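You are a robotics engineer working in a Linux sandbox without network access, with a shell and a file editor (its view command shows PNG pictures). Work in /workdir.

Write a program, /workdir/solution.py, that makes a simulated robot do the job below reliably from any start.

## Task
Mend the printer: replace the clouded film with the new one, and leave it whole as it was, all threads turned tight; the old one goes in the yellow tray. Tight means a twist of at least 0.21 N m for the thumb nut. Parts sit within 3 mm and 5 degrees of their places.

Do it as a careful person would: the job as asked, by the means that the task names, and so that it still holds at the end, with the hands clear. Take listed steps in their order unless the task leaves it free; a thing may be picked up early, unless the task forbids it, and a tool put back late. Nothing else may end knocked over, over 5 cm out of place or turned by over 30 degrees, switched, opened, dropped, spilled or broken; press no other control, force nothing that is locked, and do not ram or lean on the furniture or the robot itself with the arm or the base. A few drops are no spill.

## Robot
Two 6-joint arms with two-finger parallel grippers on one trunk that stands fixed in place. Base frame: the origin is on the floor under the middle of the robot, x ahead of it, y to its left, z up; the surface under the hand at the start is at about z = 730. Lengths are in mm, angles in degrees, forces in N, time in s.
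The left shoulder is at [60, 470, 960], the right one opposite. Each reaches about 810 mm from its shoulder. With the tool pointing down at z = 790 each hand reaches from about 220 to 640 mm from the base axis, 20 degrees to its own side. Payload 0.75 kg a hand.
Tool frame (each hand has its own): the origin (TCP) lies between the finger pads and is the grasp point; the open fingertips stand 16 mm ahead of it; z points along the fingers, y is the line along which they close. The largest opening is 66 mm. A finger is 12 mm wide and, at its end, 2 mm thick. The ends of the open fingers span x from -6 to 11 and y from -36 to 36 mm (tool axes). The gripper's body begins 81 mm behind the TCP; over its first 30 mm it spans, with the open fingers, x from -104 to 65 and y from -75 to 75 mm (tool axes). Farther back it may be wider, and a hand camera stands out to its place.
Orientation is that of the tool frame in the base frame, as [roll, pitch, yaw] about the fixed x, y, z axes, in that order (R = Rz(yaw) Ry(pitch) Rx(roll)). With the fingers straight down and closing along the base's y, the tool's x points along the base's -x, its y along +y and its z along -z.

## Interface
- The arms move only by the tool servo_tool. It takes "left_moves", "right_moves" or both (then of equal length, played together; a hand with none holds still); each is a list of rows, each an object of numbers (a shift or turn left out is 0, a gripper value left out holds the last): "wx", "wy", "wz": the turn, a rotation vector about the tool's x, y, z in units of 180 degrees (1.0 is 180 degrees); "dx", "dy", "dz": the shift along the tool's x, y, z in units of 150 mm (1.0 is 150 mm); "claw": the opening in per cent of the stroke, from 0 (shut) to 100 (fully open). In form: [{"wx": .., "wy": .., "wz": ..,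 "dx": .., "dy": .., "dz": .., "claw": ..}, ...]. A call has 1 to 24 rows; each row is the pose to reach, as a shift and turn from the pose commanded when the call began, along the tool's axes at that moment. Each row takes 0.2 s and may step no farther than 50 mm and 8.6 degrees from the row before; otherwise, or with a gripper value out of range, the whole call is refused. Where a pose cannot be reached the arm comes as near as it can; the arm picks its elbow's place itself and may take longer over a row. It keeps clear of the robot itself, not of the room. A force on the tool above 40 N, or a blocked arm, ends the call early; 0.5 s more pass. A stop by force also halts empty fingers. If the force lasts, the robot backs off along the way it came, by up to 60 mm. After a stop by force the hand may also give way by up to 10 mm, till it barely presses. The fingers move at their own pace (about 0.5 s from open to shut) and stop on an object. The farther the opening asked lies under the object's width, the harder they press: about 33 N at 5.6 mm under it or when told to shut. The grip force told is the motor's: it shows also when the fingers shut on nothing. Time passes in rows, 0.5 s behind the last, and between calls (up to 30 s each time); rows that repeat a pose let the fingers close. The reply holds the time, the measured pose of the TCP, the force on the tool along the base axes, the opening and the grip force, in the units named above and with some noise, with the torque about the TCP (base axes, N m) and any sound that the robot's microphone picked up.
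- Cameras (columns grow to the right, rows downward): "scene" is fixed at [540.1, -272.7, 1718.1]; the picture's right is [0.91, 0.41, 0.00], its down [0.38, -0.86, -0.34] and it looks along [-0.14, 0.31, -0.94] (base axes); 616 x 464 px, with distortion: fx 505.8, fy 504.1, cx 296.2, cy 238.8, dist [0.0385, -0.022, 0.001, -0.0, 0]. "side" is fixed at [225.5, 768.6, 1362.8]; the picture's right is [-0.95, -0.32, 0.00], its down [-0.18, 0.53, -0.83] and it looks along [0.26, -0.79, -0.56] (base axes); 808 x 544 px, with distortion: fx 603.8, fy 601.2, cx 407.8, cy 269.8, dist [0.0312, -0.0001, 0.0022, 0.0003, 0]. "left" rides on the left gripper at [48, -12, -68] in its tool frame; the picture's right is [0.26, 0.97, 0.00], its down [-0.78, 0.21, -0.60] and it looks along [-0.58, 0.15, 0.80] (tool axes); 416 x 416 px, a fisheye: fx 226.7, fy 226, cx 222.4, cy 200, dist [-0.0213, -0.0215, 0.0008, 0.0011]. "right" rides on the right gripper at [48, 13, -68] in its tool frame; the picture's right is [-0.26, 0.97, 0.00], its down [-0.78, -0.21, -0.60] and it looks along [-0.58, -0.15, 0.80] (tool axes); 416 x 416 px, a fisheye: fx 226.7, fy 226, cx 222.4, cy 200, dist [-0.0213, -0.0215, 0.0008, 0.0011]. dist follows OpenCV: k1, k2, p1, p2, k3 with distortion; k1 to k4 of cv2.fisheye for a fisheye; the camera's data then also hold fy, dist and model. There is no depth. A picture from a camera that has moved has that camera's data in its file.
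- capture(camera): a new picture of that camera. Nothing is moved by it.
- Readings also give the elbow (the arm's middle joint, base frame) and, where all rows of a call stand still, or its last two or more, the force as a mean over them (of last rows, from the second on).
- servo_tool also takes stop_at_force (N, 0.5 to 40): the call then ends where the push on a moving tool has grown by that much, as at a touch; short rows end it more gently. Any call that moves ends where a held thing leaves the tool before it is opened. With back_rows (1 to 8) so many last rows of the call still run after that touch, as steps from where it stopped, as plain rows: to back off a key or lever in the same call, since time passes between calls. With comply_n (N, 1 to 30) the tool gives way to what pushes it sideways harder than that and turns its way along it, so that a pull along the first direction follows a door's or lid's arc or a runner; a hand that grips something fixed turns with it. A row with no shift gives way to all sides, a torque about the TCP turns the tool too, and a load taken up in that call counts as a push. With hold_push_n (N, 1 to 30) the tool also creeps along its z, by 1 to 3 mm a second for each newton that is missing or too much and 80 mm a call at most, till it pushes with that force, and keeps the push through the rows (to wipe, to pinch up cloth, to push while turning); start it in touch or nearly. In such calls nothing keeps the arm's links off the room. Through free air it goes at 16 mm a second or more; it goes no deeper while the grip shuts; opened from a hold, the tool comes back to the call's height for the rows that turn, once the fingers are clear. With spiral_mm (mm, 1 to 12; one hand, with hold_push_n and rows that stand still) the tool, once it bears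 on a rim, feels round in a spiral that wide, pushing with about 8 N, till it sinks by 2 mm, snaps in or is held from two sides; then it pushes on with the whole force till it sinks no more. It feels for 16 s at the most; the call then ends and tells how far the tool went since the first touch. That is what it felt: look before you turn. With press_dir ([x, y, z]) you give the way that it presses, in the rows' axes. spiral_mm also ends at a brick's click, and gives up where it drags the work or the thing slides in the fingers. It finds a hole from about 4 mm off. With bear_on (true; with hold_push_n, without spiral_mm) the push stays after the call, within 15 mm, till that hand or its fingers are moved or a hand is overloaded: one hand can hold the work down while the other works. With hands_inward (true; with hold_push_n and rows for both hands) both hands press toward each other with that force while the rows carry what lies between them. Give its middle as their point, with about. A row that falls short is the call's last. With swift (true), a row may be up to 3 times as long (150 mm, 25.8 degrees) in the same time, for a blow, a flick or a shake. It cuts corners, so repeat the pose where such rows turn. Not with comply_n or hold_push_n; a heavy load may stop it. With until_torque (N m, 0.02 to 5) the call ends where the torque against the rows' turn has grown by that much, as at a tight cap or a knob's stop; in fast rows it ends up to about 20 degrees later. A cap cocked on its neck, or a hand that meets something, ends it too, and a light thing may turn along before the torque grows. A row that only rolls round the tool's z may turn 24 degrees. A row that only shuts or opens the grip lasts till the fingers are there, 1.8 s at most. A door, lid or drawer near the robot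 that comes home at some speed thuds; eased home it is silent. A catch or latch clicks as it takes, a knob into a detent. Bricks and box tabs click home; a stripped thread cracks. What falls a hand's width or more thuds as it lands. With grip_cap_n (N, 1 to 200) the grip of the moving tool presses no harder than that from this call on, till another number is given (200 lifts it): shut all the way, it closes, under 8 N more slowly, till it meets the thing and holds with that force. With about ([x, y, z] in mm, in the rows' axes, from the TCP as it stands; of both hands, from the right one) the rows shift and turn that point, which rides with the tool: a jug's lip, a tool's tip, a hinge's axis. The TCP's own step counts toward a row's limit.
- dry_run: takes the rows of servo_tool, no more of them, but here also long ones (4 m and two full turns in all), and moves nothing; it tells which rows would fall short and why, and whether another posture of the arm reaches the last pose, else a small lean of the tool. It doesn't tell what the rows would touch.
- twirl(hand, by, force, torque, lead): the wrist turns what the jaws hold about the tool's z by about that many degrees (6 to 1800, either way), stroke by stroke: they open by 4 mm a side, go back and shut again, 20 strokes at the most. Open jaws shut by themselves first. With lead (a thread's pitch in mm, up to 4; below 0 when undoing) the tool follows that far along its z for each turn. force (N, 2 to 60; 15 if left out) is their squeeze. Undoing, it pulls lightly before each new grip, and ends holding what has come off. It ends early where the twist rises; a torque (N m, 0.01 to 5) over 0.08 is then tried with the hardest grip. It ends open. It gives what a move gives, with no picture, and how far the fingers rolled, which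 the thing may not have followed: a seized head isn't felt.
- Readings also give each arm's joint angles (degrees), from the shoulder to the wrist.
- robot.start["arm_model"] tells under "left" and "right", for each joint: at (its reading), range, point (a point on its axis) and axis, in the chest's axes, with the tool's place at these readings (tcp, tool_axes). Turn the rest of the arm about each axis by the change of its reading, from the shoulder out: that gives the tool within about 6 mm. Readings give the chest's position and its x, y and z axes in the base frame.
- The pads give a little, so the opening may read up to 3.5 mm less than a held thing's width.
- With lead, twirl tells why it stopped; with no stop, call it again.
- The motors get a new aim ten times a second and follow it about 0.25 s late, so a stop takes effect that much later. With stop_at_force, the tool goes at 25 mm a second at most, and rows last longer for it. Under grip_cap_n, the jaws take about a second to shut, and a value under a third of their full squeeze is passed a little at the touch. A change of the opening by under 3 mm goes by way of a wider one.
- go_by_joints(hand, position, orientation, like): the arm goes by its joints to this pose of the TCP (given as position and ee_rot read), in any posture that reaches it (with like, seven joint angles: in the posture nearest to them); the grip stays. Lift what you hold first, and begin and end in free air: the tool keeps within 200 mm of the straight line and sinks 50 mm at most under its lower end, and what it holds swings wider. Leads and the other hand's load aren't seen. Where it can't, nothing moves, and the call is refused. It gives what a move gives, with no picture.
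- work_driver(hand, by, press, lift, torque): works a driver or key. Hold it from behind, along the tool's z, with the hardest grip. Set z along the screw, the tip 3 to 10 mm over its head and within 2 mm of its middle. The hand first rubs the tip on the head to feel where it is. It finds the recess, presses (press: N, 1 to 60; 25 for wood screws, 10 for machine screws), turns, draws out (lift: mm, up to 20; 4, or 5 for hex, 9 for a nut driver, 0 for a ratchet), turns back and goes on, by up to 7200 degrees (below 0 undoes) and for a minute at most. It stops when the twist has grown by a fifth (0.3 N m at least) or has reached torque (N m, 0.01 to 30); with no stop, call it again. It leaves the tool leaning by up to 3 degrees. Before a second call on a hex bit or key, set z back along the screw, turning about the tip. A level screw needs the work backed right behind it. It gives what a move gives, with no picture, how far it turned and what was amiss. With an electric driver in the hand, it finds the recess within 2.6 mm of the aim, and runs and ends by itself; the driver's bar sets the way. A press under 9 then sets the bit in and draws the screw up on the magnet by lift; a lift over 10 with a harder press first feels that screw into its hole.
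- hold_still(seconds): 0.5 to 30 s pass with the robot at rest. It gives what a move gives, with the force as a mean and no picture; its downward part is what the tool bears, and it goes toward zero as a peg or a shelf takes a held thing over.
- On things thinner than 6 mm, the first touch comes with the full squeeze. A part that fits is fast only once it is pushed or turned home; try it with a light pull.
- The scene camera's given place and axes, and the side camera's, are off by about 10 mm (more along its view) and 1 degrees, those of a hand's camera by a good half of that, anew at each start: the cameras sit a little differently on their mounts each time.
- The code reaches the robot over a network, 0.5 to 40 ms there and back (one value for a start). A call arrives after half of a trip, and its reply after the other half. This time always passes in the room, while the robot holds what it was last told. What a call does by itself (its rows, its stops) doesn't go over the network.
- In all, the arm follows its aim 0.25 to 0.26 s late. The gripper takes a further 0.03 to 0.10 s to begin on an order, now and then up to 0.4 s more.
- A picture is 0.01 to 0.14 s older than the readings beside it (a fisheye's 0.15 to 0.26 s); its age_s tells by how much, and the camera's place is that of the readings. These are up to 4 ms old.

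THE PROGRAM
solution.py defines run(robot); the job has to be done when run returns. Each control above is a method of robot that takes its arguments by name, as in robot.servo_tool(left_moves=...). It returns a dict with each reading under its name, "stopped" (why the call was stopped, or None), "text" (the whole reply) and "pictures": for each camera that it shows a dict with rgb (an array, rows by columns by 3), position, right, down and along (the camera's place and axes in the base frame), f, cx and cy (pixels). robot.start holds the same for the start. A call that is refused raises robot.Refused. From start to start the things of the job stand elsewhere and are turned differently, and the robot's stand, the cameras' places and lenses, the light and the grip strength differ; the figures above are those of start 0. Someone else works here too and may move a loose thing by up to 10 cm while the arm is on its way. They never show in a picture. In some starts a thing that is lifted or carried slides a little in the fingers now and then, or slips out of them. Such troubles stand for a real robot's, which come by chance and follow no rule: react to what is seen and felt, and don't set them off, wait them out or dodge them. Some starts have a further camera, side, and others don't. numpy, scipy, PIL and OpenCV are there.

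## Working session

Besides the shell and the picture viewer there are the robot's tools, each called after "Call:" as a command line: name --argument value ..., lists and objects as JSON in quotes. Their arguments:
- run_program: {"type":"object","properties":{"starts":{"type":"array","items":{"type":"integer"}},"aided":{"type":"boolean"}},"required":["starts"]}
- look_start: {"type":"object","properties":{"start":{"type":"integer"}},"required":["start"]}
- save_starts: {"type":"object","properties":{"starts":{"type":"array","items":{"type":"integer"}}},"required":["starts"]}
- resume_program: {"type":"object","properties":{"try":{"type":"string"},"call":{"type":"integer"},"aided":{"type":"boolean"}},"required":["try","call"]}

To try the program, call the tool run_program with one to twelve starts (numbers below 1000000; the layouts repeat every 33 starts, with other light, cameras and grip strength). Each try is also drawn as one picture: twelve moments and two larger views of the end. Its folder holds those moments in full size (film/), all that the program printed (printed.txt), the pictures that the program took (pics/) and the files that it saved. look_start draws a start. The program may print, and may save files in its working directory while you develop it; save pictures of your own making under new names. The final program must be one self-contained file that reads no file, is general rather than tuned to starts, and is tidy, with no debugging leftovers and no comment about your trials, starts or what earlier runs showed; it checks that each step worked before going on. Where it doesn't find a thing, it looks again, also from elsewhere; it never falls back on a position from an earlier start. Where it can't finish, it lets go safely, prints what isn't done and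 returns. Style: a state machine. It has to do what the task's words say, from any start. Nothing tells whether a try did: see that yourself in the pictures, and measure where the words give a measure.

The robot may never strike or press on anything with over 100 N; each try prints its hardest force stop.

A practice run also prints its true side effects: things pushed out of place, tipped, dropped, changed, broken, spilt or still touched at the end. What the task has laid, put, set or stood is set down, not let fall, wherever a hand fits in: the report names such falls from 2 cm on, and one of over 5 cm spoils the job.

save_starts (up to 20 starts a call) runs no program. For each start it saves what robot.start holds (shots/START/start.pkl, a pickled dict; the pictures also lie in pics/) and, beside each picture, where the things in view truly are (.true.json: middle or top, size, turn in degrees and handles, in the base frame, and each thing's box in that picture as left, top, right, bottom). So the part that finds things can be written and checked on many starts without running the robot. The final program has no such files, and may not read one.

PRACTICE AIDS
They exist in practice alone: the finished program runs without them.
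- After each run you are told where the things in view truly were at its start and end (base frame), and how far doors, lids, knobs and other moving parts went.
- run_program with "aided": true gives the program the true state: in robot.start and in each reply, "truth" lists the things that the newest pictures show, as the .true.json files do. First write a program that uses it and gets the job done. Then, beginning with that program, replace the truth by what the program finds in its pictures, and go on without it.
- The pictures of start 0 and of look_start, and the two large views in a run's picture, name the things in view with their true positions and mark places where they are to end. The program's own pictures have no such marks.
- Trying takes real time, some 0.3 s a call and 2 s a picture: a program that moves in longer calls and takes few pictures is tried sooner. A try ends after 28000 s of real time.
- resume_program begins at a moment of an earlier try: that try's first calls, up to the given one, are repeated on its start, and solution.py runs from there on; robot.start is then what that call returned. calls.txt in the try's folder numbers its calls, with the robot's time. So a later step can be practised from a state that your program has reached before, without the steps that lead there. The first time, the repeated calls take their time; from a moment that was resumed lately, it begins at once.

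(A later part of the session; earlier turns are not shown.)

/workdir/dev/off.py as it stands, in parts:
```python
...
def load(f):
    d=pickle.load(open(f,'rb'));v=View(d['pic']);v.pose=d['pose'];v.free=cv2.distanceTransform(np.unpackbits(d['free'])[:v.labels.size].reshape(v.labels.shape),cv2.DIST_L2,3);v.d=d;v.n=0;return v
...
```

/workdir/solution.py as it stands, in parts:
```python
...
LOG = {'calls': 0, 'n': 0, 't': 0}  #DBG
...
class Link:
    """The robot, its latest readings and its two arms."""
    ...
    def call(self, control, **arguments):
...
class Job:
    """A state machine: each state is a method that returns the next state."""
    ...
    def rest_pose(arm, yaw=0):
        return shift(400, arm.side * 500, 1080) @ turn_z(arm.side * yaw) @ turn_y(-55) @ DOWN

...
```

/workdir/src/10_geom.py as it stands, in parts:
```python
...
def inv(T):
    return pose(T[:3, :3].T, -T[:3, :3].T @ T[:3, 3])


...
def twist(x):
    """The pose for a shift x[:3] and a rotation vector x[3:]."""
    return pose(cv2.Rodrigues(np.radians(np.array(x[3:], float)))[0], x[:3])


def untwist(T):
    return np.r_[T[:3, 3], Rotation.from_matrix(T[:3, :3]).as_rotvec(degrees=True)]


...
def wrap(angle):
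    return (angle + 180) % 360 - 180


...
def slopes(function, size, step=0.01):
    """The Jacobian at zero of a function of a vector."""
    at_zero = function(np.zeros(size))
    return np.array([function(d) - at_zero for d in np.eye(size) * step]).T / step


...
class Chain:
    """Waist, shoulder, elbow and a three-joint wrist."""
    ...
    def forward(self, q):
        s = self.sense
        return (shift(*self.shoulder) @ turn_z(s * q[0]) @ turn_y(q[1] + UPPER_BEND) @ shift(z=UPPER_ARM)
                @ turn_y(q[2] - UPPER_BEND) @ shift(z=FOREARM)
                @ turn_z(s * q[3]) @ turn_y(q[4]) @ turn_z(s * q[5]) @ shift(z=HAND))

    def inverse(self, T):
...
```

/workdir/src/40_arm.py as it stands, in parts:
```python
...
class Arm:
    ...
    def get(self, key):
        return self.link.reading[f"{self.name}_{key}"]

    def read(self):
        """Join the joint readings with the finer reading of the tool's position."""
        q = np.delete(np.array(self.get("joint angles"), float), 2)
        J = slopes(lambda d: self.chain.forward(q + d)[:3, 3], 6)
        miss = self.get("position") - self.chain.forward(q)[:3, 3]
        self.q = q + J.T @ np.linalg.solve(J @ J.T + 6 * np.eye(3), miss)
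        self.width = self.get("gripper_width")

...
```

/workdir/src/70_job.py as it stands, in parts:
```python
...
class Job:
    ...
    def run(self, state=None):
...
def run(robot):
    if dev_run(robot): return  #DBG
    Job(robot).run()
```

```bash
cd /workdir && export OMP_NUM_THREADS=1 OPENBLAS_NUM_THREADS=1 && tail -12 runs/014_start5/log.txt | cut -c1-170; cat > dev/raw.py <<'E'
exec(open('/workdir/dev/off.py').read())
U=np.array([150,150,150,180,180,180.])
def raw(run):
    f=open(f'/workdir/runs/{run}/raw.pkl','rb');out=[]
    while True:
        try: out.append(pickle.load(f))
        except EOFError: return out
def series(run,h):
    S=pickle.load(open(f'/workdir/shots/{int(run.split("start")[1])%33}/start.pkl','rb'))
    m=S['arm_model'][h];ch=Chain(np.add(S['chest position'],m['point'][1]),np.sign(m['axis'][0][2]))
    real=None;out=[]
    for n,c,a,r,cmd in raw(run):
        if h+'_moves' not in a: continue
        x=np.array([a[h+'_moves'][-1].get(k,0) for k in ("dx", "dy", "dz", "wx", "wy", "wz")])*U
        real=ch.forward(cmd[h]) if real is None else real@twist(x)
        q=np.delete(np.array(r[h+'_joint angles']),2)
        J=slopes(lambda d: ch.forward(q+d)[:3,3],6);q=q+J.T@np.linalg.solve(J@J.T+6*np.eye(3),r[h+'_position']-ch.forward(q)[:3,3])
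        T=ch.forward(q);W=slopes(lambda d: untwist(ch.forward(q+d)@inv(T))[3:],6)
        tau=np.degrees(J.T)/1000@r[h+'_contact_force']+W.T@r[h+'_torque']
        out.append((n,len(a[h+'_moves']),x,q,wrap(ch.inverse(real)-q),cmd[h]-q,tau))
    return [np.array(a) for a in zip(*out)]
if __name__=='__main__':
    for n,rows,x,q,L,M,tau in zip(*series(sys.argv[1],sys.argv[2])):
        if int(sys.argv[3])<=n<=int(sys.argv[4]): print(n,rows,x[[0,1,2,5]].round(1),'q',q[1:3],'lead',L[[0,1,2,4]],'tau',-tau[[0,1,2,4]].round(1))
E
python3 dev/raw.py 014_start5 left 20 80
```

```text
[140 220s]   measure right thumb nut q 0.92 67 [ 0.72 -0.26  0.28  0.   -0.31  0.3 ] err [-0.2 -0.1 -0.3] -1 tilt 0
[140 220s] STATE end_step right thumb nut cpu 15
[140 220s] STATE begin_step frame cpu 15
[140 220s] STATE pick frame cpu 15
[140 220s]   plan frame right yaw -90 lean 0 NoneType [ 480.   -210.    728.79] -1
[140 220s]   route right 848.7945517358847 21 [21. 30.]
[142 225s]   look right q 0.92 232 [-0.15 -0.06 -0.18 -0.39 -0.35  0.71]
[144 228s]   look right q 0.94 224 [ 0.06 -0.05 -0.18 -0.17 -0.47  0.27]
[145 229s]    settled 0 [-0.18 -0.02  0.28  0.1  -0.14  0.08]
[147 232s]    slide 9.6 lag 5.1 [-0.33 -0.69] [3.5, 6.8, -7.0]
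[148 233s]    slide 19.2 lag 10.8 [-0.19 -0.64] [2.7, 2.9, -11.5]
[148 233s] TROUBLE the frame sticks on the studs
20 12 [ 148.1 -353.2  -24.5   21. ] q [  4.24 101.91] lead [ 0.33  0.24 -0.52  0.26] tau [ 0.3 -1.5 -5.1 -2.4]
22 5 [ -6.6 -57.2  81.4  -3.3] q [18.62 97.67] lead [ 0.01 -0.2   0.11 -0.51] tau [ 0.3 -0.9 -5.  -3.4]
24 9 [-60.9  76.4  -6.8  89.1] q [21.78 90.08] lead [-0.3   0.24 -0.43  0.38] tau [-1.  -0.7 -4.9 -2.9]
26 10 [-10.1  19.4  41.8  86.9] q [31.55 81.03] lead [ 0.04 -0.02 -0.06 -0.02] tau [ 0.4 -1.2 -5.1 -3.1]
28 5 [ 1.7 -2.8 25.8 -0.6] q [33.29 82.61] lead [-0.15  0.08  0.53 -0.48] tau [-0.   2.3  1.4 -0.2]
29 2 [ 2.1  2.  -8.9 -5.1] q [33.28 82.68] lead [-0.04 -0.74  0.06 -0.1 ] tau [-0.3 -1.8 -4.  -1.9]
31 1 [-3.1 -0.5  0.2 -1.5] q [33.27 82.63] lead [-0.05 -0.74  0.18  0.38] tau [-0.3  0.1  1.7  1.5]
32 1 [ 0.1 -0.3  2.8  0.3] q [33.31 82.82] lead [ 0.15 -0.79  0.57 -0.23] tau [-0.1  1.8  3.6  1.6]
33 1 [ 0.2 -1.7 -1.6  0.5] q [33.28 82.94] lead [-0.04 -0.72  0.05  0.62] tau [0.6 0.1 1.1 1.1]
34 1 [-1.2  0.9  0.3 -0.1] q [33.24 82.98] lead [-0.01 -0.71  0.13  0.24] tau [-0.2 -0.   0.2  0.5]
35 1 [0. 0. 0. 0.] q [33.24 82.95] lead [-0.02 -0.71  0.15  0.16] tau [-0.6  0.4  0.5  0.4]
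36 14 [-0.9 -0.6 -0.3 44.1] q [33.25 82.82] lead [ 0.02 -0.76  0.3   0.24] tau [-0.3 -0.3 -1.7 -0.7]
37 16 [  1.3  -0.9  -0.6 -29.4] q [33.24 82.81] lead [-0.04 -0.74  0.17 -0.07] tau [0.4 1.7 3.8 1.9]
39 1 [ 2.2  1.4 -0.1  1.6] q [33.22 83.04] lead [-0.02 -0.73 -0.06  0.24] tau [0.1 1.3 3.6 1.9]
40 1 [0. 0. 0. 0.] q [33.22 83.03] lead [-0.02 -0.73 -0.05  0.25] tau [0.5 0.5 0.9 0.6]
41 15 [-1.2 -1.  -0.9 32. ] q [33.21 82.83] lead [-0.12 -0.73 -0.01  0.52] tau [ 0.3 -1.6 -2.4 -1.2]
42 16 [ -0.6   1.    0.7 -29.6] q [33.22 82.8 ] lead [ 0.   -0.77  0.2   0.02] tau [-0.2 -1.4 -3.9 -2. ]
44 1 [0. 0. 0. 0.] q [33.24 82.75] lead [-0.03 -0.78  0.25 -0.03] tau [-0.1 -0.6 -2.7 -1.5]
45 15 [-0.8 -0.4 -1.9 29.6] q [33.21 82.61] lead [ 0.05 -0.72 -0.06  0.67] tau [-0.3 -1.2 -0.1  0.8]
46 16 [ -0.6  -0.1   0.8 -28.4] q [33.19 82.58] lead [ 0.01 -0.73  0.19  0.  ] tau [-0.4 -0.4 -0.9 -0.3]
48 1 [ 1.3  0.7 -0.3  1.3] q [33.18 82.59] lead [-0.02 -0.74  0.16 -0.16] tau [-0.1 -0.2  0.4  0.2]
49 1 [ 1.   0.8 -0.  -0.8] q [33.21 82.5 ] lead [-0.05 -0.77  0.25 -0.49] tau [-0.3 -0.5 -1.1 -0.9]
50 1 [0. 0. 0. 0.] q [33.17 82.58] lead [-0.03 -0.73  0.17 -0.29] tau [0.1 1.3 1.9 0.5]
51 15 [-0.4 -0.1 -1.9 27.7] q [33.19 82.42] lead [ 0.08 -0.76 -0.05  0.22] tau [-0.2  0.8  0.6  0.4]
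52 16 [ -0.6  -0.5   1.1 -29.4] q [33.21 82.37] lead [-0.08 -0.76  0.21 -0.15] tau [-0.4  0.1  0.1 -0.2]
54 1 [0. 0. 0. 0.] q [33.19 82.37] lead [-0.07 -0.75  0.21 -0.16] tau [ 0.1 -0.5 -2.5 -1.4]
55 15 [ 0.   0.9 -2.  29.4] q [33.15 82.27] lead [ 0.08 -0.7  -0.11  0.23] tau [-0.2 -4.2 -5.6 -1.9]
56 16 [ -0.7  -0.4   0.9 -27.2] q [33.14 82.28] lead [-0.02 -0.73  0.15  0.13] tau [-0.2  2.   4.   1.9]
58 1 [ 2.6  0.  -0.1  1.3] q [33.12 82.33] lead [-0.02 -0.72  0.11 -0.17] tau [0.2 0.7 1.9 0.8]
59 1 [0. 0. 0. 0.] q [33.11 82.34] lead [-0.01 -0.72  0.1  -0.07] tau [0.3 1.1 2.  0.7]
60 15 [-0.5  0.2 -1.7 25.6] q [33.18 82.15] lead [-0.04 -0.81 -0.03  0.34] tau [-0.2 -1.1 -3.6 -1.9]
61 16 [ -0.2   1.1   1.4 -29.6] q [33.18 82.11] lead [ 0.04 -0.75  0.2  -0.11] tau [0.2 0.6 1.5 0.7]
63 1 [-0.9  0.3 -5.6 -0.6] q [33.11 82.79] lead [ 0.2  -1.91  0.47 -0.13] tau [0.2 0.7 5.1 3.2]
64 1 [ 0.1 -0.2 -4.2  0.1] q [33.05 82.89] lead [ 0.13 -2.17  0.04  0.24] tau [ 0.2 -2.2  1.5  2.3]
65 1 [ 4.7 -0.3 -2.8  0.4] q [32.97 82.78] lead [-0.21 -2.23 -0.17 -0.46] tau [ 0.  -3.7 -2.  -0.1]
66 1 [-1.1 -0.3  0.9 -0.1] q [32.88 82.72] lead [-0.19 -2.21  0.21 -0.22] tau [-0.4 -1.   3.2  2.5]
67 1 [0. 0. 0. 0.] q [32.82 82.73] lead [-0.02 -2.14  0.2  -0.11] tau [-0.5  0.   2.7  1.9]
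68 15 [-1.1  0.2  5.3 27.9] q [32.73 82.61] lead [-0.12 -1.18 -0.1   0.12] tau [-0.1 -0.7 -2.6 -1.4]
69 1 [  1.6   1.2 -12.2   1. ] q [32.42 82.57] lead [ 0.01 -2.15 -0.38  0.48] tau [ 0.  -3.  -0.   1.6]
70 4 [-0.2 -0.6 -4.   0.5] q [32.1  82.37] lead [-0.02 -2.16 -0.44  0.26] tau [-0.1 -3.1 -1.   0.6]
71 4 [ 0.1  0.7 -4.  -0.8] q [31.92 81.92] lead [-0.02 -2.31 -0.26  0.12] tau [ 0.3 -3.6 -1.8  0.4]
72 2 [-1.3  1.1 -8.1  0.4] q [31.22 81.4 ] lead [ 0.01 -2.2  -0.36  0.38] tau [ 0.1 -3.7 -2.1  0.3]
74 24 [ -43.6   59.5    6.1 -175.1] q [22.09 96.17] lead [ 0.17 -2.04  0.56 -0.28] tau [ 0.3 -0.1  5.2  3.3]
75 24 [ 44.3 -37.  107.  143.9] q [ 25.93 111.39] lead [ 0.09  0.1   0.83 -0.57] tau [0.1 2.5 2.1 0.1]
77 5 [-2.2 -2.1 24.6  0.1] q [ 29.1  112.41] lead [ 0.31  0.08  0.85 -0.53] tau [0.3 2.5 2.2 0.3]
78 1 [ 4.   1.   2.  -0.1] q [ 29.58 112.46] lead [ 0.05  0.15  0.29 -0.39] tau [-0.3  1.5  0.1 -0.7]
79 1 [ 2.5  1.8  2.7 -0.2] q [ 29.97 112.31] lead [ 0.04  0.37  0.02 -0.58] tau [ 0.2  0.6 -4.4 -2.9]
80 4 [-2.4 -1.5  5.1  0. ] q [ 30.03 112.26] lead [ 0.1   0.92  0.39 -0.44] tau [ 0.5  5.5  3.  -0.2]
```

```bash
cd /workdir && export OMP_NUM_THREADS=1 OPENBLAS_NUM_THREADS=1 && cat > tmp/t3.py <<'E'
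exec(open('/workdir/dev/raw.py').read().split('if __name__')[0])
for h in ('left','right'):
    n,rows,x,q,L,M,tau=series('014_start5',h)
    for i in range(1,len(n)):
        d=q[i]-q[i-1]
        if abs(d[1])>0.25 and (h=='right' or n[i]<20 or n[i]>80): print(h[0],n[i],rows[i],'q',q[i,:3].round(),'d',d[1:3].round(1),'lead',L[i,1:3], 'drift',(L-M)[i,1:3])
E
python3 tmp/t3.py; python3 dev/raw.py 014_start5 right 143 150
```

```text
l 84 6 q [ 59.  25. 112.] d [-5.2 -0. ] lead [-1.89 -0.24] drift [-0.49  0.34]
l 86 16 q [-12. -35. 134.] d [-59.5  21.4] lead [-0.76 -0.34] drift [-0.05 -0.05]
r 12 12 q [57. 17. 84.] d [ 51.6 -49.9] lead [ 0.88 -0.85] drift [0.43 0.07]
r 14 5 q [64. 26. 86.] d [9.1 2. ] lead [0.41 0.04] drift [ 0.45 -0.39]
r 16 9 q [48. 30. 77.] d [ 4.  -9.1] lead [-0.02 -0.13] drift [ 0.28 -0.54]
r 18 12 q [-11. -34. 134.] d [-64.6  57.1] lead [-0.76  0.05] drift [0.01 0.36]
r 87 13 q [53. 38. 69.] d [ 72.9 -65.1] lead [ 0.31 -0.42] drift [ 0.25 -0.68]
r 89 5 q [53. 41. 70.] d [2.1 1. ] lead [0.26 0.15] drift [ 0.14 -0.5 ]
r 128 2 q [52. 40. 68.] d [-0.4 -0.1] lead [-2.05 -0.78] drift [-0.41  0.11]
r 130 11 q [43. 36. 92.] d [-3.9 24.1] lead [0.15 0.33] drift [-0.99  0.14]
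r 132 5 q [43. 39. 93.] d [2.8 0.5] lead [0.22 0.3 ] drift [-0.49  0.09]
r 133 1 q [43. 39. 93.] d [0.4 0. ] lead [0.15 0.04] drift [-0.39  0.07]
r 134 1 q [43. 40. 93.] d [ 0.4 -0.2] lead [ 0.25 -0.02] drift [-0.39  0.07]
r 139 6 q [43. 35. 93.] d [-4.3 -0. ] lead [-1.86 -0.37] drift [-0.4   0.09]
r 141 23 q [61. 50. 45.] d [ 15.  -47.2] lead [-0.15 -0.06] drift [-0.44  0.23]
r 143 7 q [61. 52. 49.] d [1.4 3.1] lead [-0.22  0.94] drift [-0.5   0.16]
r 145 5 q [61. 52. 51.] d [0.7 2.3] lead [0.11 0.28] drift [-0.53  0.28]
143 7 [ 0.1 -2.4 34.1 -1.2] q [51.69 48.55] lead [ 0.09 -0.22  0.94 -0.69] tau [0.  2.5 1.8 0.4]
145 5 [-1.3  1.4 18.5 -0. ] q [52.37 50.84] lead [-0.14  0.11  0.28 -0.3 ] tau [-0.5  2.8  2.   0.4]
146 1 [0. 0. 0. 0.] q [52.42 50.81] lead [-0.1   0.06  0.31 -0.35] tau [-0.4 -0.6 -4.2 -3.7]
147 4 [  4.5   2.7 -31.6   0.2] q [52.42 49.92] lead [-0.04 -2.57  0.12 -0.18] tau [-0.2 -3.  -0.   1.6]
148 5 [ 0.3 -0.4 -9.6  0. ] q [52.4  49.21] lead [-0.02 -3.11  0.05  0.25] tau [ 0.6 -5.7 -2.   1.1]
```

```bash
cd /workdir && ls runs/014_start5/film; python3 -c "
import cv2
i=cv2.imread('runs/014_start5/film.png');print(i.shape);h=i.shape[0]
cv2.imwrite('tmp/m.png',i[int(h*0.55):])"
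```

```text
00_0s.png
01_15s.png
02_30s.png
03_41s.png
04_62s.png
05_81s.png
06_99s.png
07_123s.png
08_148s.png
09_167s.png
10_203s.png
11_233s.png
(1000, 1280, 3)
```

View /workdir/tmp/m.png

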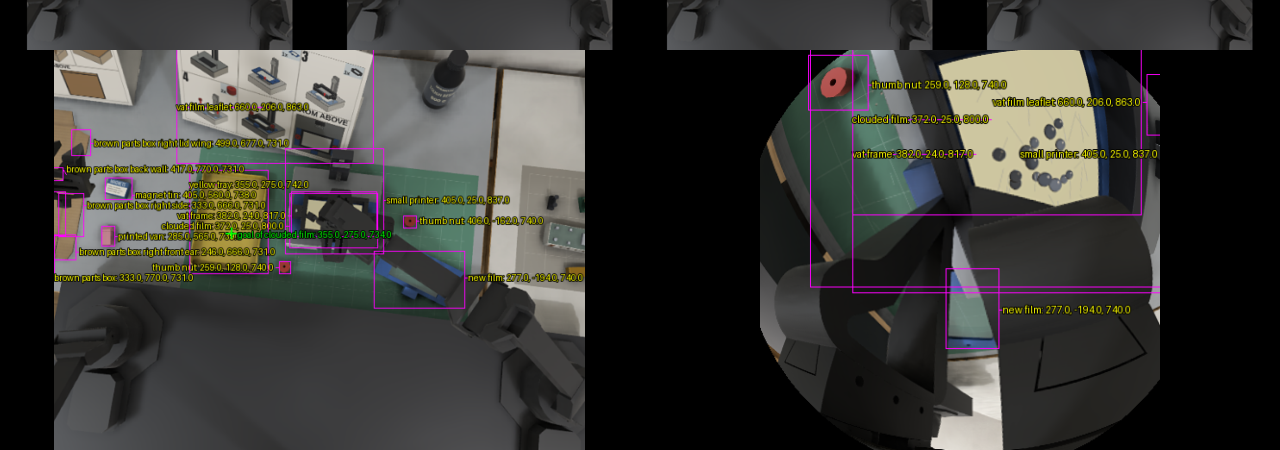

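```bash
cd /workdir && cat > dev/exp15.py <<'E'

def run(robot):
    LOG['f'] = open('log.txt', 'w')
    link = Link(robot)
    for arm in link.arms:
        T = Job.rest_pose(arm)
        q = arm.chain.inverse(T)
        arm.command = q
        r = link.call('go_by_joints', hand=arm.name, position=T[:3, 3].tolist(), orientation=Rotation.from_matrix(T[:3, :3]).as_euler('xyz', degrees=True).tolist(), like=np.insert(q, 2, 0).tolist())
        print(r['text'][:200], r['time'], arm.q - q)
    def both(paths):
        rows = {}
        for arm, path in zip(link.arms, paths):
            origin = inv(arm.chain.forward(arm.command)); rows[arm.name + '_moves'] = []
            for arm.command in path:
                x = untwist(origin @ arm.chain.forward(arm.command)) / (150, 150, 150, 180, 180, 180)
                rows[arm.name + '_moves'].append(dict(zip(("dx", "dy", "dz", "wx", "wy", "wz"), x.round(7).tolist())))
        link.call('servo_tool', swift=len(paths[0]) > 5, **rows)
    for q1, q2, lean, roll in ((0, 120, 0, 0), (25, 80, 0, 90), (45, 45, 10, -90), (58, 33, 30, 150), (12, 100, 0, -150), (35, 60, 0, 0), (-10, 135, 0, 60)):
        q = np.array([15, q1, q2, 0, 180 - lean - q1 - q2, roll])
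        both([np.linspace(a.command, q, 15)[1:] for a in link.arms])
        for s in (1, -1, 1, -1):
            both([[q + s * np.array([0.4, 1.2, 0.7, 0.5, 0.5, 0.5]) * f for f in (0.5, 1)]] * 2)
            for k in range(1, 4):
                both([[q + s * np.array([0.4, 1.2, 0.7, 0.5, 0.5, 0.5]) + s * k * np.array([0.2, 0.35, 0.3, 0.3, 0.3, 0.3])]] * 2)
E
cat src/*.py dev/exp15.py > solution.py
```

```text
(no output)
```

Call:
run_program --starts '[10,24,27]' --aided true

```text
start 10: the program crashed; ended at 59 s after 59 calls; force stops 0; side effects: none; picture: runs/015_start10/film.png
truly, at the start (base frame, mm): new film middle [412.0, -337.0, 740.0], turned 29.0 degrees; vat frame middle [483.0, -75.0, 809.0], turned -90.0 degrees; thumb nut middle [483.0, 11.0, 832.0], turned -90.0 degrees; thumb nut middle [483.0, -161.0, 832.0], turned -90.0 degrees; clouded film middle [473.0, -75.0, 800.0], turned -90.0 degrees; yellow tray top [455.0, 175.0, 734.0], turned -90.0 degrees; yellow tray middle [455.0, 175.0, 742.0], turned -90.0 degrees; small printer middle [505.0, -75.0, 837.0], turned -90.0 degrees
truly, at the end (base frame, mm): new film middle [412.0, -337.0, 740.0], turned 29.0 degrees; vat frame middle [483.0, -75.0, 809.0], turned -90.0 degrees; thumb nut middle [483.0, 11.0, 832.0], turned -90.0 degrees; thumb nut middle [483.0, -161.0, 832.0], turned -90.0 degrees; clouded film middle [473.0, -75.0, 800.0], turned -90.0 degrees; yellow tray top [455.0, 175.0, 734.0], turned -90.0 degrees; sealed resin bottle middle [840.0, -300.0, 822.0], turned -98.0 degrees; vat film leaflet middle [776.0, 142.0, 863.0], turned -90.0 degrees; magnet tin middle [505.0, 460.0, 738.0], turned -98.0 degrees; small printer middle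 [505.0, -75.0, 837.0], turned -90.0 degrees; yellow tray middle [455.0, 175.0, 742.0], turned -90.0 degrees; brown parts box right lid wing middle [599.0, 577.0, 731.0], turned to 0.0 degrees (shut 90.0, open 0.0); towing bollard middle [595.0, -605.0, 743.0], turned -98.0 degrees; brown parts box right back ear middle [517.0, 566.0, 731.0], turned to 0.0 degrees (shut 90.0, open 0.0); printed van middle [385.0, 465.0, 739.0], turned 10.0 degrees; parts box leaflet middle [819.0, 670.0, 863.0], turned -90.0 degrees
truly, parts that move: brown parts box right side turns from 90 (shut) to 0 (open) degrees: 0 at the start, 0 to 0 on the way, 0 at the end; brown parts box right front ear turns from 90 (shut) to 0 (open) degrees: -0 at the start, -0 to -0 on the way, -0 at the end; brown parts box right back ear turns from 90 (shut) to 0 (open) degrees: 0 at the start, 0 to 0 on the way, 0 at the end; brown parts box front wall turns from 90 (shut) to 0 (open) degrees: -0 at the start, -0 to -0 on the way, -0 at the end; brown parts box wall top turns from 90 (shut) to 0 (open) degrees: -0 at the start, -0 to -0 on the way, -0 at the end; brown parts box inner wall turns from 90 (shut) to 0 (open) degrees: 0 at the start, 0 to 0 on the way, 0 at the end; brown parts box back wall turns from 90 (shut) to 0 (open) degrees: -0 at the start, -0 to -0 on the way, -0 at the end; brown parts box right lid wing turns from 90 (shut) to 0 (open) degrees: 0 at the start, 0 to 0 on the way, 0 at the end
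time: 2.2
left_position: [401.4, 499.1, 1072.7]
left_ee_rot: [-179.6, 53.6, 179.9]
left_contact_force: [11.5, 0.4, 5.2]
left_torque: [0.03, 0.42, -0.15]
left_gripper_width: 66.0
left_grip_force: 0.1
l 2.2 [-0.04  1.08 -0.04  0.56  0.55 -0.76]
time: 4.2
left_position: [401.4, 499.8, 1072.2]
left_ee_rot: [-179.5, 53.6, -179.9]
left_contact_force: [10.1, -0.2, 4.5]
left_torque: [-0.02, 0.36, -0.12]
left_gripper_width: 66.0
left_grip_force: 0. 4.2 [ 0.21  1.24 -0.18 -0.15  0.61  0.11]
Traceback (most recent call last):
  File "solution.py", line 1534, in run
    both([[q + s * np.array([0.4, 1.2, 0.7, 0.5, 0.5, 0.5]) * f for f in (0.5, 1)]] * 2)
    ~~~~^^^^^^^^^^^^^^^^^^^^^^^^^^^^^^^^^^^^^^^^^^^^^^^^^^^^^^^^^^^^^^^^^^^^^^^^^^^^^^^^
  File "solution.py", line 1529, in both
    link.call('servo_tool', swift=len(paths[0]) > 5, **rows)
    ~~~~~~~~~^^^^^^^^^^^^^^^^^^^^^^^^^^^^^^^^^^^^^^^^^^^^^^^
  File "solution.py", line 714, in call
    raise Trouble(f"{control} was refused: {refusal}") from None
<run_path>.Trouble: servo_tool was refused: row 1 steps farther than a row can; nothing moved

start 24: the program crashed; ended at 60 s after 59 calls; force stops 0; side effects: none; picture: runs/015_start24/film.png
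truly, at the start (base frame, mm): new film middle [555.0, -188.0, 740.0], turned -65.0 degrees; vat frame middle [483.0, 75.0, 809.0], turned -90.0 degrees; thumb nut middle [483.0, 161.0, 832.0], turned -90.0 degrees; thumb nut middle [483.0, -11.0, 832.0], turned -90.0 degrees; clouded film middle [473.0, 75.0, 800.0], turned -90.0 degrees; yellow tray top [455.0, 325.0, 734.0], turned -90.0 degrees; small printer middle [505.0, 75.0, 837.0], turned -90.0 degrees; yellow tray middle [455.0, 325.0, 742.0], turned -90.0 degrees
truly, at the end (base frame, mm): new film middle [555.0, -188.0, 740.0], turned -65.0 degrees; vat frame middle [483.0, 75.0, 809.0], turned -90.0 degrees; thumb nut middle [483.0, 161.0, 832.0], turned -90.0 degrees; thumb nut middle [483.0, -11.0, 832.0], turned -90.0 degrees; clouded film middle [473.0, 75.0, 800.0], turned -90.0 degrees; yellow tray top [455.0, 325.0, 734.0], turned -90.0 degrees; vat film leaflet middle [772.0, 245.0, 863.0], turned -98.0 degrees; sealed resin bottle middle [840.0, -150.0, 822.0], turned -98.0 degrees; towing bollard middle [595.0, -455.0, 743.0], turned -98.0 degrees; yellow tray middle [455.0, 325.0, 742.0], turned -90.0 degrees; towing winch middle [600.0, -535.0, 744.0], turned -80.0 degrees; small printer middle [505.0, 75.0, 837.0], turned -90.0 degrees; deckhouse middle [510.0, -498.0, 747.0], turned -95.0 degrees; ballast block middle [430.0, -525.0, 739.0], turned -82.0 degrees; magnet tin middle [505.0, 610.0, 738.0], turned -98.0 degrees
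truly, parts that move: brown parts box right side turns from 90 (shut) to 0 (open) degrees: 0 at the start, 0 to 0 on the way, 0 at the end; brown parts box right front ear turns from 90 (shut) to 0 (open) degrees: -0 at the start, -0 to -0 on the way, -0 at the end; brown parts box right back ear turns from 90 (shut) to 0 (open) degrees: 0 at the start, 0 to 0 on the way, 0 at the end
time: 2.1
left_position: [402.0, 498.1, 1072.1]
left_ee_rot: [-179.5, 53.5, -180.0]
left_contact_force: [11.4, 2.6, 5.2]
left_torque: [-0.1, 0.4, -0.16]
left_gripper_width: 65.9
left_grip_force: 0.0
l 2.1 [ 0.29  1.22 -0.06  0.06  0.44 -0.06]
time: 4.1
left_position: [401.5, 499.8, 1071.5]
left_ee_rot: [-179.5, 53.5, -179.7]
left_contact_force: [10.8, 0.2, 4.8]
left_torque: [-0.02, 0.39, -0.13]
left_gripper_width: 65.9
left_grip_force: 0.0 4.1 [ 0.19  1.32 -0.28 -0.15  0.81  0.21]
Traceback (most recent call last):
  File "solution.py", line 1534, in run
    both([[q + s * np.array([0.4, 1.2, 0.7, 0.5, 0.5, 0.5]) * f for f in (0.5, 1)]] * 2)
    ~~~~^^^^^^^^^^^^^^^^^^^^^^^^^^^^^^^^^^^^^^^^^^^^^^^^^^^^^^^^^^^^^^^^^^^^^^^^^^^^^^^^
  File "solution.py", line 1529, in both
    link.call('servo_tool', swift=len(paths[0]) > 5, **rows)
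    ~~~~~~~~~^^^^^^^^^^^^^^^^^^^^^^^^^^^^^^^^^^^^^^^^^^^^^^^
  File "solution.py", line 714, in call
    raise Trouble(f"{control} was refused: {refusal}") from None
<run_path>.Trouble: servo_tool was refused: row 1 steps farther than a row can; nothing moved

start 27: the program crashed; ended at 60 s after 59 calls; force stops 0; side effects: vat leaflet is still touched; picture: runs/015_start27/film.png
truly, at the start (base frame, mm): new film middle [505.0, -257.0, 740.0], turned -176.0 degrees; vat frame middle [483.0, -75.0, 809.0], turned -90.0 degrees; thumb nut middle [483.0, 11.0, 832.0], turned -90.0 degrees; thumb nut middle [483.0, -161.0, 832.0], turned -90.0 degrees; clouded film middle [473.0, -75.0, 800.0], turned -90.0 degrees; yellow tray top [455.0, 175.0, 734.0], turned -90.0 degrees; yellow tray middle [455.0, 175.0, 742.0], turned -90.0 degrees; small printer middle [505.0, -75.0, 837.0], turned -90.0 degrees
truly, at the end (base frame, mm): new film middle [505.0, -257.0, 740.0], turned -176.0 degrees; vat frame middle [483.0, -75.0, 809.0], turned -90.0 degrees; thumb nut middle [483.0, 11.0, 832.0], turned -90.0 degrees; thumb nut middle [483.0, -161.0, 832.0], turned -90.0 degrees; clouded film middle [473.0, -75.0, 800.0], turned -90.0 degrees; yellow tray top [455.0, 175.0, 734.0], turned -90.0 degrees; vat film leaflet middle [760.0, 222.0, 863.0], turned -100.0 degrees; sealed resin bottle middle [840.0, -300.0, 822.0], turned -98.0 degrees; magnet tin middle [505.0, 460.0, 738.0], turned -98.0 degrees; small printer middle [505.0, -75.0, 837.0], turned -90.0 degrees; yellow tray middle [455.0, 175.0, 742.0], turned -90.0 degrees; brown parts box right lid wing middle [599.0, 577.0, 731.0], turned to 0.0 degrees (shut 90.0, open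 0.0); towing bollard middle [595.0, -605.0, 743.0], turned -98.0 degrees; brown parts box right back ear middle [517.0, 566.0, 731.0], turned to 0.0 degrees (shut 90.0, open 0.0); printed van middle [385.0, 465.0, 739.0], turned 10.0 degrees; parts box leaflet middle [819.0, 670.0, 863.0], turned -90.0 degrees
truly, parts that move: brown parts box right side turns from 90 (shut) to 0 (open) degrees: 0 at the start, 0 to 0 on the way, 0 at the end; brown parts box right front ear turns from 90 (shut) to 0 (open) degrees: -0 at the start, -0 to -0 on the way, -0 at the end; brown parts box right back ear turns from 90 (shut) to 0 (open) degrees: 0 at the start, 0 to 0 on the way, 0 at the end; brown parts box front wall turns from 90 (shut) to 0 (open) degrees: -0 at the start, -0 to -0 on the way, -0 at the end; brown parts box wall top turns from 90 (shut) to 0 (open) degrees: -0 at the start, -0 to -0 on the way, -0 at the end; brown parts box inner wall turns from 90 (shut) to 0 (open) degrees: 0 at the start, 0 to 0 on the way, 0 at the end; brown parts box back wall turns from 90 (shut) to 0 (open) degrees: -0 at the start, -0 to -0 on the way, -0 at the end; brown parts box right lid wing turns from 90 (shut) to 0 (open) degrees: 0 at the start, 0 to 0 on the way, 0 at the end
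time: 2.1
left_position: [401.9, 498.8, 1072.0]
left_ee_rot: [-179.5, 53.3, -179.8]
left_contact_force: [11.6, -0.1, 5.1]
left_torque: [0.0, 0.36, -0.07]
left_gripper_width: 65.9
left_grip_force: 0.1
 2.1 [ 0.27  1.27 -0.16 -0.39  0.59  0.43]
time: 4.2
left_position: [401.6, 499.2, 1071.8]
left_ee_rot: [-179.4, 53.3, -179.7]
left_contact_force: [11.8, 0.0, 3.1]
left_torque: [-0.02, 0.35, -0.09]
left_gripper_width: 65.9
left_grip_force: 0.0 4.2 [ 0.36  1.39 -0.25 -0.77  0.62  0.8 ]
Traceback (most recent call last):
  File "solution.py", line 1534, in run
    both([[q + s * np.array([0.4, 1.2, 0.7, 0.5, 0.5, 0.5]) * f for f in (0.5, 1)]] * 2)
    ~~~~^^^^^^^^^^^^^^^^^^^^^^^^^^^^^^^^^^^^^^^^^^^^^^^^^^^^^^^^^^^^^^^^^^^^^^^^^^^^^^^^
  File "solution.py", line 1529, in both
    link.call('servo_tool', swift=len(paths[0]) > 5, **rows)
    ~~~~~~~~~^^^^^^^^^^^^^^^^^^^^^^^^^^^^^^^^^^^^^^^^^^^^^^^
  File "solution.py", line 714, in call
    raise Trouble(f"{control} was refused: {refusal}") from None
<run_path>.Trouble: servo_tool was refused: row 1 steps farther than a row can; nothing moved
```

```bash
cd /workdir && export OMP_NUM_THREADS=1 OPENBLAS_NUM_THREADS=1 && cat > tmp/t3.py <<'E'
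exec(open('/workdir/dev/raw.py').read().split('if __name__')[0])
for st in (10,24,27):
  for h in ('left','right'):
    n,rows,x,q,L,M,tau=series(f'015_start{st}',h)
    out=[]
    for i in np.flatnonzero(rows>5):
        if i+16>=len(n): 
            out.append(np.r_[q[i,1:3].round(),L[i+4,1:3]]);continue
        up=(L[i+4]+L[i+12])/2;dn=(L[i+8]+L[i+16])/2
        print(st,h[0],q[i,1:3].round(),'hi',up,'lo',dn, 'rep',(L[i+4]-L[i+12])[1:3],(L[i+8]-L[i+16])[1:3])
n,rows,x,q,L,M,tau=series(f'015_start10','right')
for i in range(17,len(n)): print(rows[i],q[i,1:3],L[i],x[i,:3]) if i<27 or i>50 else 0
E
python3 tmp/t3.py; grep reply runs/015_start10/log.txt | cut -c1-300| head
```

```text
10 l [  0. 121.] hi [ 0.14 -0.05  0.16  0.14  0.26  0.  ] lo [-0.09 -1.83 -0.61 -0.25 -0.39  0.05] rep [ 0.2  -0.11] [ 0.09 -0.19]
10 l [25. 81.] hi [ 0.22 -0.23  0.08  0.04  0.18  0.2 ] lo [-0.02 -2.51 -0.77 -0.41 -0.31  0.05] rep [-0.18  0.03] [ 0.25 -0.26]
10 l [45. 46.] hi [ 0.14 -0.44  0.14  0.28  0.03  0.1 ] lo [-0.1  -2.99 -0.42 -0.25 -0.37 -0.2 ] rep [-0.06  0.04] [-0.29  0.69]
10 r [ -0. 121.] hi [ 0.03 -0.07  0.17  0.32  0.37 -0.05] lo [-0.22 -1.92 -0.56  0.09 -0.49 -0.15] rep [ 0.01 -0.04] [-0.12 -0.11]
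10 r [25. 81.] hi [ 0.21 -0.2   0.05  0.07  0.25  0.25] lo [-0.08 -2.7  -0.64 -0.29 -0.29 -0.3 ] rep [ 0.08 -0.12] [-0.1   0.09]
10 r [45. 46.] hi [ 0.11 -0.6   0.13  0.3  -0.11  0.35] lo [-0.12 -3.05 -0.13 -0.11 -0.28 -0.1 ] rep [ 0.14 -0.3 ] [-0.4   0.17]
24 l [ -0. 121.] hi [ 0.09 -0.02  0.14  0.35  0.31  0.05] lo [-0.04 -1.98 -0.53 -0.12 -0.37  0.05] rep [-0.01 -0.  ] [-0.07  0.14]
24 l [25. 81.] hi [ 0.16 -0.37  0.17  0.05  0.18  0.2 ] lo [-0.11 -2.64 -0.56 -0.11 -0.26 -0.15] rep [ 0.2 -0.1] [ 0.   -0.28]
24 l [46. 45.] hi [ 0.16 -0.5   0.19  0.19 -0.11  0.3 ] lo [-0.1  -3.16 -0.18 -0.05 -0.27 -0.25] rep [ 0.15 -0.6 ] [ 0.41 -0.13]
24 r [ -0. 121.] hi [ 0.18  0.08 -0.07 -0.03  0.35  0.2 ] lo [-0.06 -1.85 -0.68 -0.3  -0.36  0.1 ] rep [ 0.27 -0.14] [ 0.12 -0.23]
24 r [25. 81.] hi [ 0.17 -0.35  0.18 -0.02  0.14  0.2 ] lo [-0.04 -2.54 -0.54 -0.25 -0.31 -0.05] rep [ 0.19 -0.47] [ 0.1  -0.01]
24 r [46. 45.] hi [ 0.23 -0.49 -0.09  0.14  0.11  0.25] lo [-0.2  -2.99 -0.36  0.07 -0.27 -0.4 ] rep [-0.09  0.03] [ 0.56 -0.25]
27 l [ -0. 121.] hi [ 0.21  0.04 -0.03  0.21  0.39  0.05] lo [-0.04 -2.04 -0.37 -0.3  -0.52  0.1 ] rep [ 0.07 -0.1 ] [ 0.26 -0.27]
27 l [25. 81.] hi [ 0.14 -0.15 -0.06  0.16  0.27  0.2 ] lo [-0.14 -2.71 -0.59 -0.34 -0.29  0.  ] rep [-0.3   0.71] [-0.28  0.39]
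27 l [45. 46.] hi [ 0.15 -0.53  0.25  0.15 -0.11  0.15] lo [-0.15 -3.24 -0.11 -0.05 -0.51 -0.15] rep [ 0.22 -0.47] [ 0.36 -0.41]
27 r [ -0. 121.] hi [ 0.25 -0.    0.05 -0.    0.35  0.4 ] lo [-0.21 -2.08 -0.43 -0.1  -0.45 -0.1 ] rep [-0.12  0.08] [ 0.31 -0.08]
27 r [25. 81.] hi [ 0.18 -0.26  0.18  0.04  0.29  0.35] lo [-0.19 -2.77 -0.66 -0.05 -0.22 -0.05] rep [ 0.13 -0.18] [-0.15 -0.13]
27 r [46. 45.] hi [ 0.11 -0.49  0.09  0.34 -0.02  0.2 ] lo [-0.13 -3.14 -0.12 -0.06 -0.28  0.  ] rep [-0.07  0.15] [-0.2   0.25]
14 [25.18 80.99] [ 0.28 -0.18 -0.99 -0.06  0.1   0.5 ] [-134.8     7.66   13.81]
2 [26.32 80.96] [ 0.12 -0.12 -0.26  0.31  0.37 -0.1 ] [ 4.93 -5.99 13.22]
1 [26.79 80.99] [ 0.21 -0.24  0.01  0.2   0.3   0.1 ] [ 2.56 -2.69  4.35]
1 [27.14 81.21] [ 0.22 -0.24  0.09  0.01  0.31  0.4 ] [ 2.52 -2.68  4.35]
1 [27.41 81.62] [ 0.17 -0.16 -0.02  0.13  0.19  0.  ] [ 2.47 -2.67  4.34]
2 [26.39 80.07] [-0.05 -2.59 -0.77 -0.38 -0.38  0.  ] [-16.58  16.8  -41.32]
1 [26.2  79.61] [-0.11 -2.75 -0.61 -0.3  -0.51 -0.2 ] [-2.74  2.68 -4.43]
1 [25.77 79.29] [-0.06 -2.67 -0.59 -0.29 -0.51  0.  ] [-2.79  2.68 -4.43]
1 [25.5 79. ] [-0.06 -2.75 -0.6  -0.28 -0.4  -0.3 ] [-2.83  2.69 -4.44]
2 [26.41 80.72] [ 0.36 -0.21 -0.02 -0.08  0.39  0.5 ] [ 19.33 -22.21  38.3 ]
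14 [58.48 33.82] [ 0.21 -0.48 -0.82 -0.1  -0.53  0.8 ] [-17.22 -63.65  96.71]
2 [59.63 33.93] [ 0.08 -0.43 -0.23  0.19  0.38  0.1 ] [ -9.64 -12.78  14.56]
1 [60.51 33.91] [ 0.18 -0.96  0.09  0.02 -0.5   0.3 ] [-3.07 -5.43  4.75]
1 [60.83 34.12] [ 0.14 -0.93  0.18  0.11 -0.51  0.3 ] [-3.09 -5.37  4.78]
1 [60.87 35.07] [ 0.22 -0.62 -0.47  0.   -0.08  0.1 ] [-3.11 -5.3   4.8 ]
```

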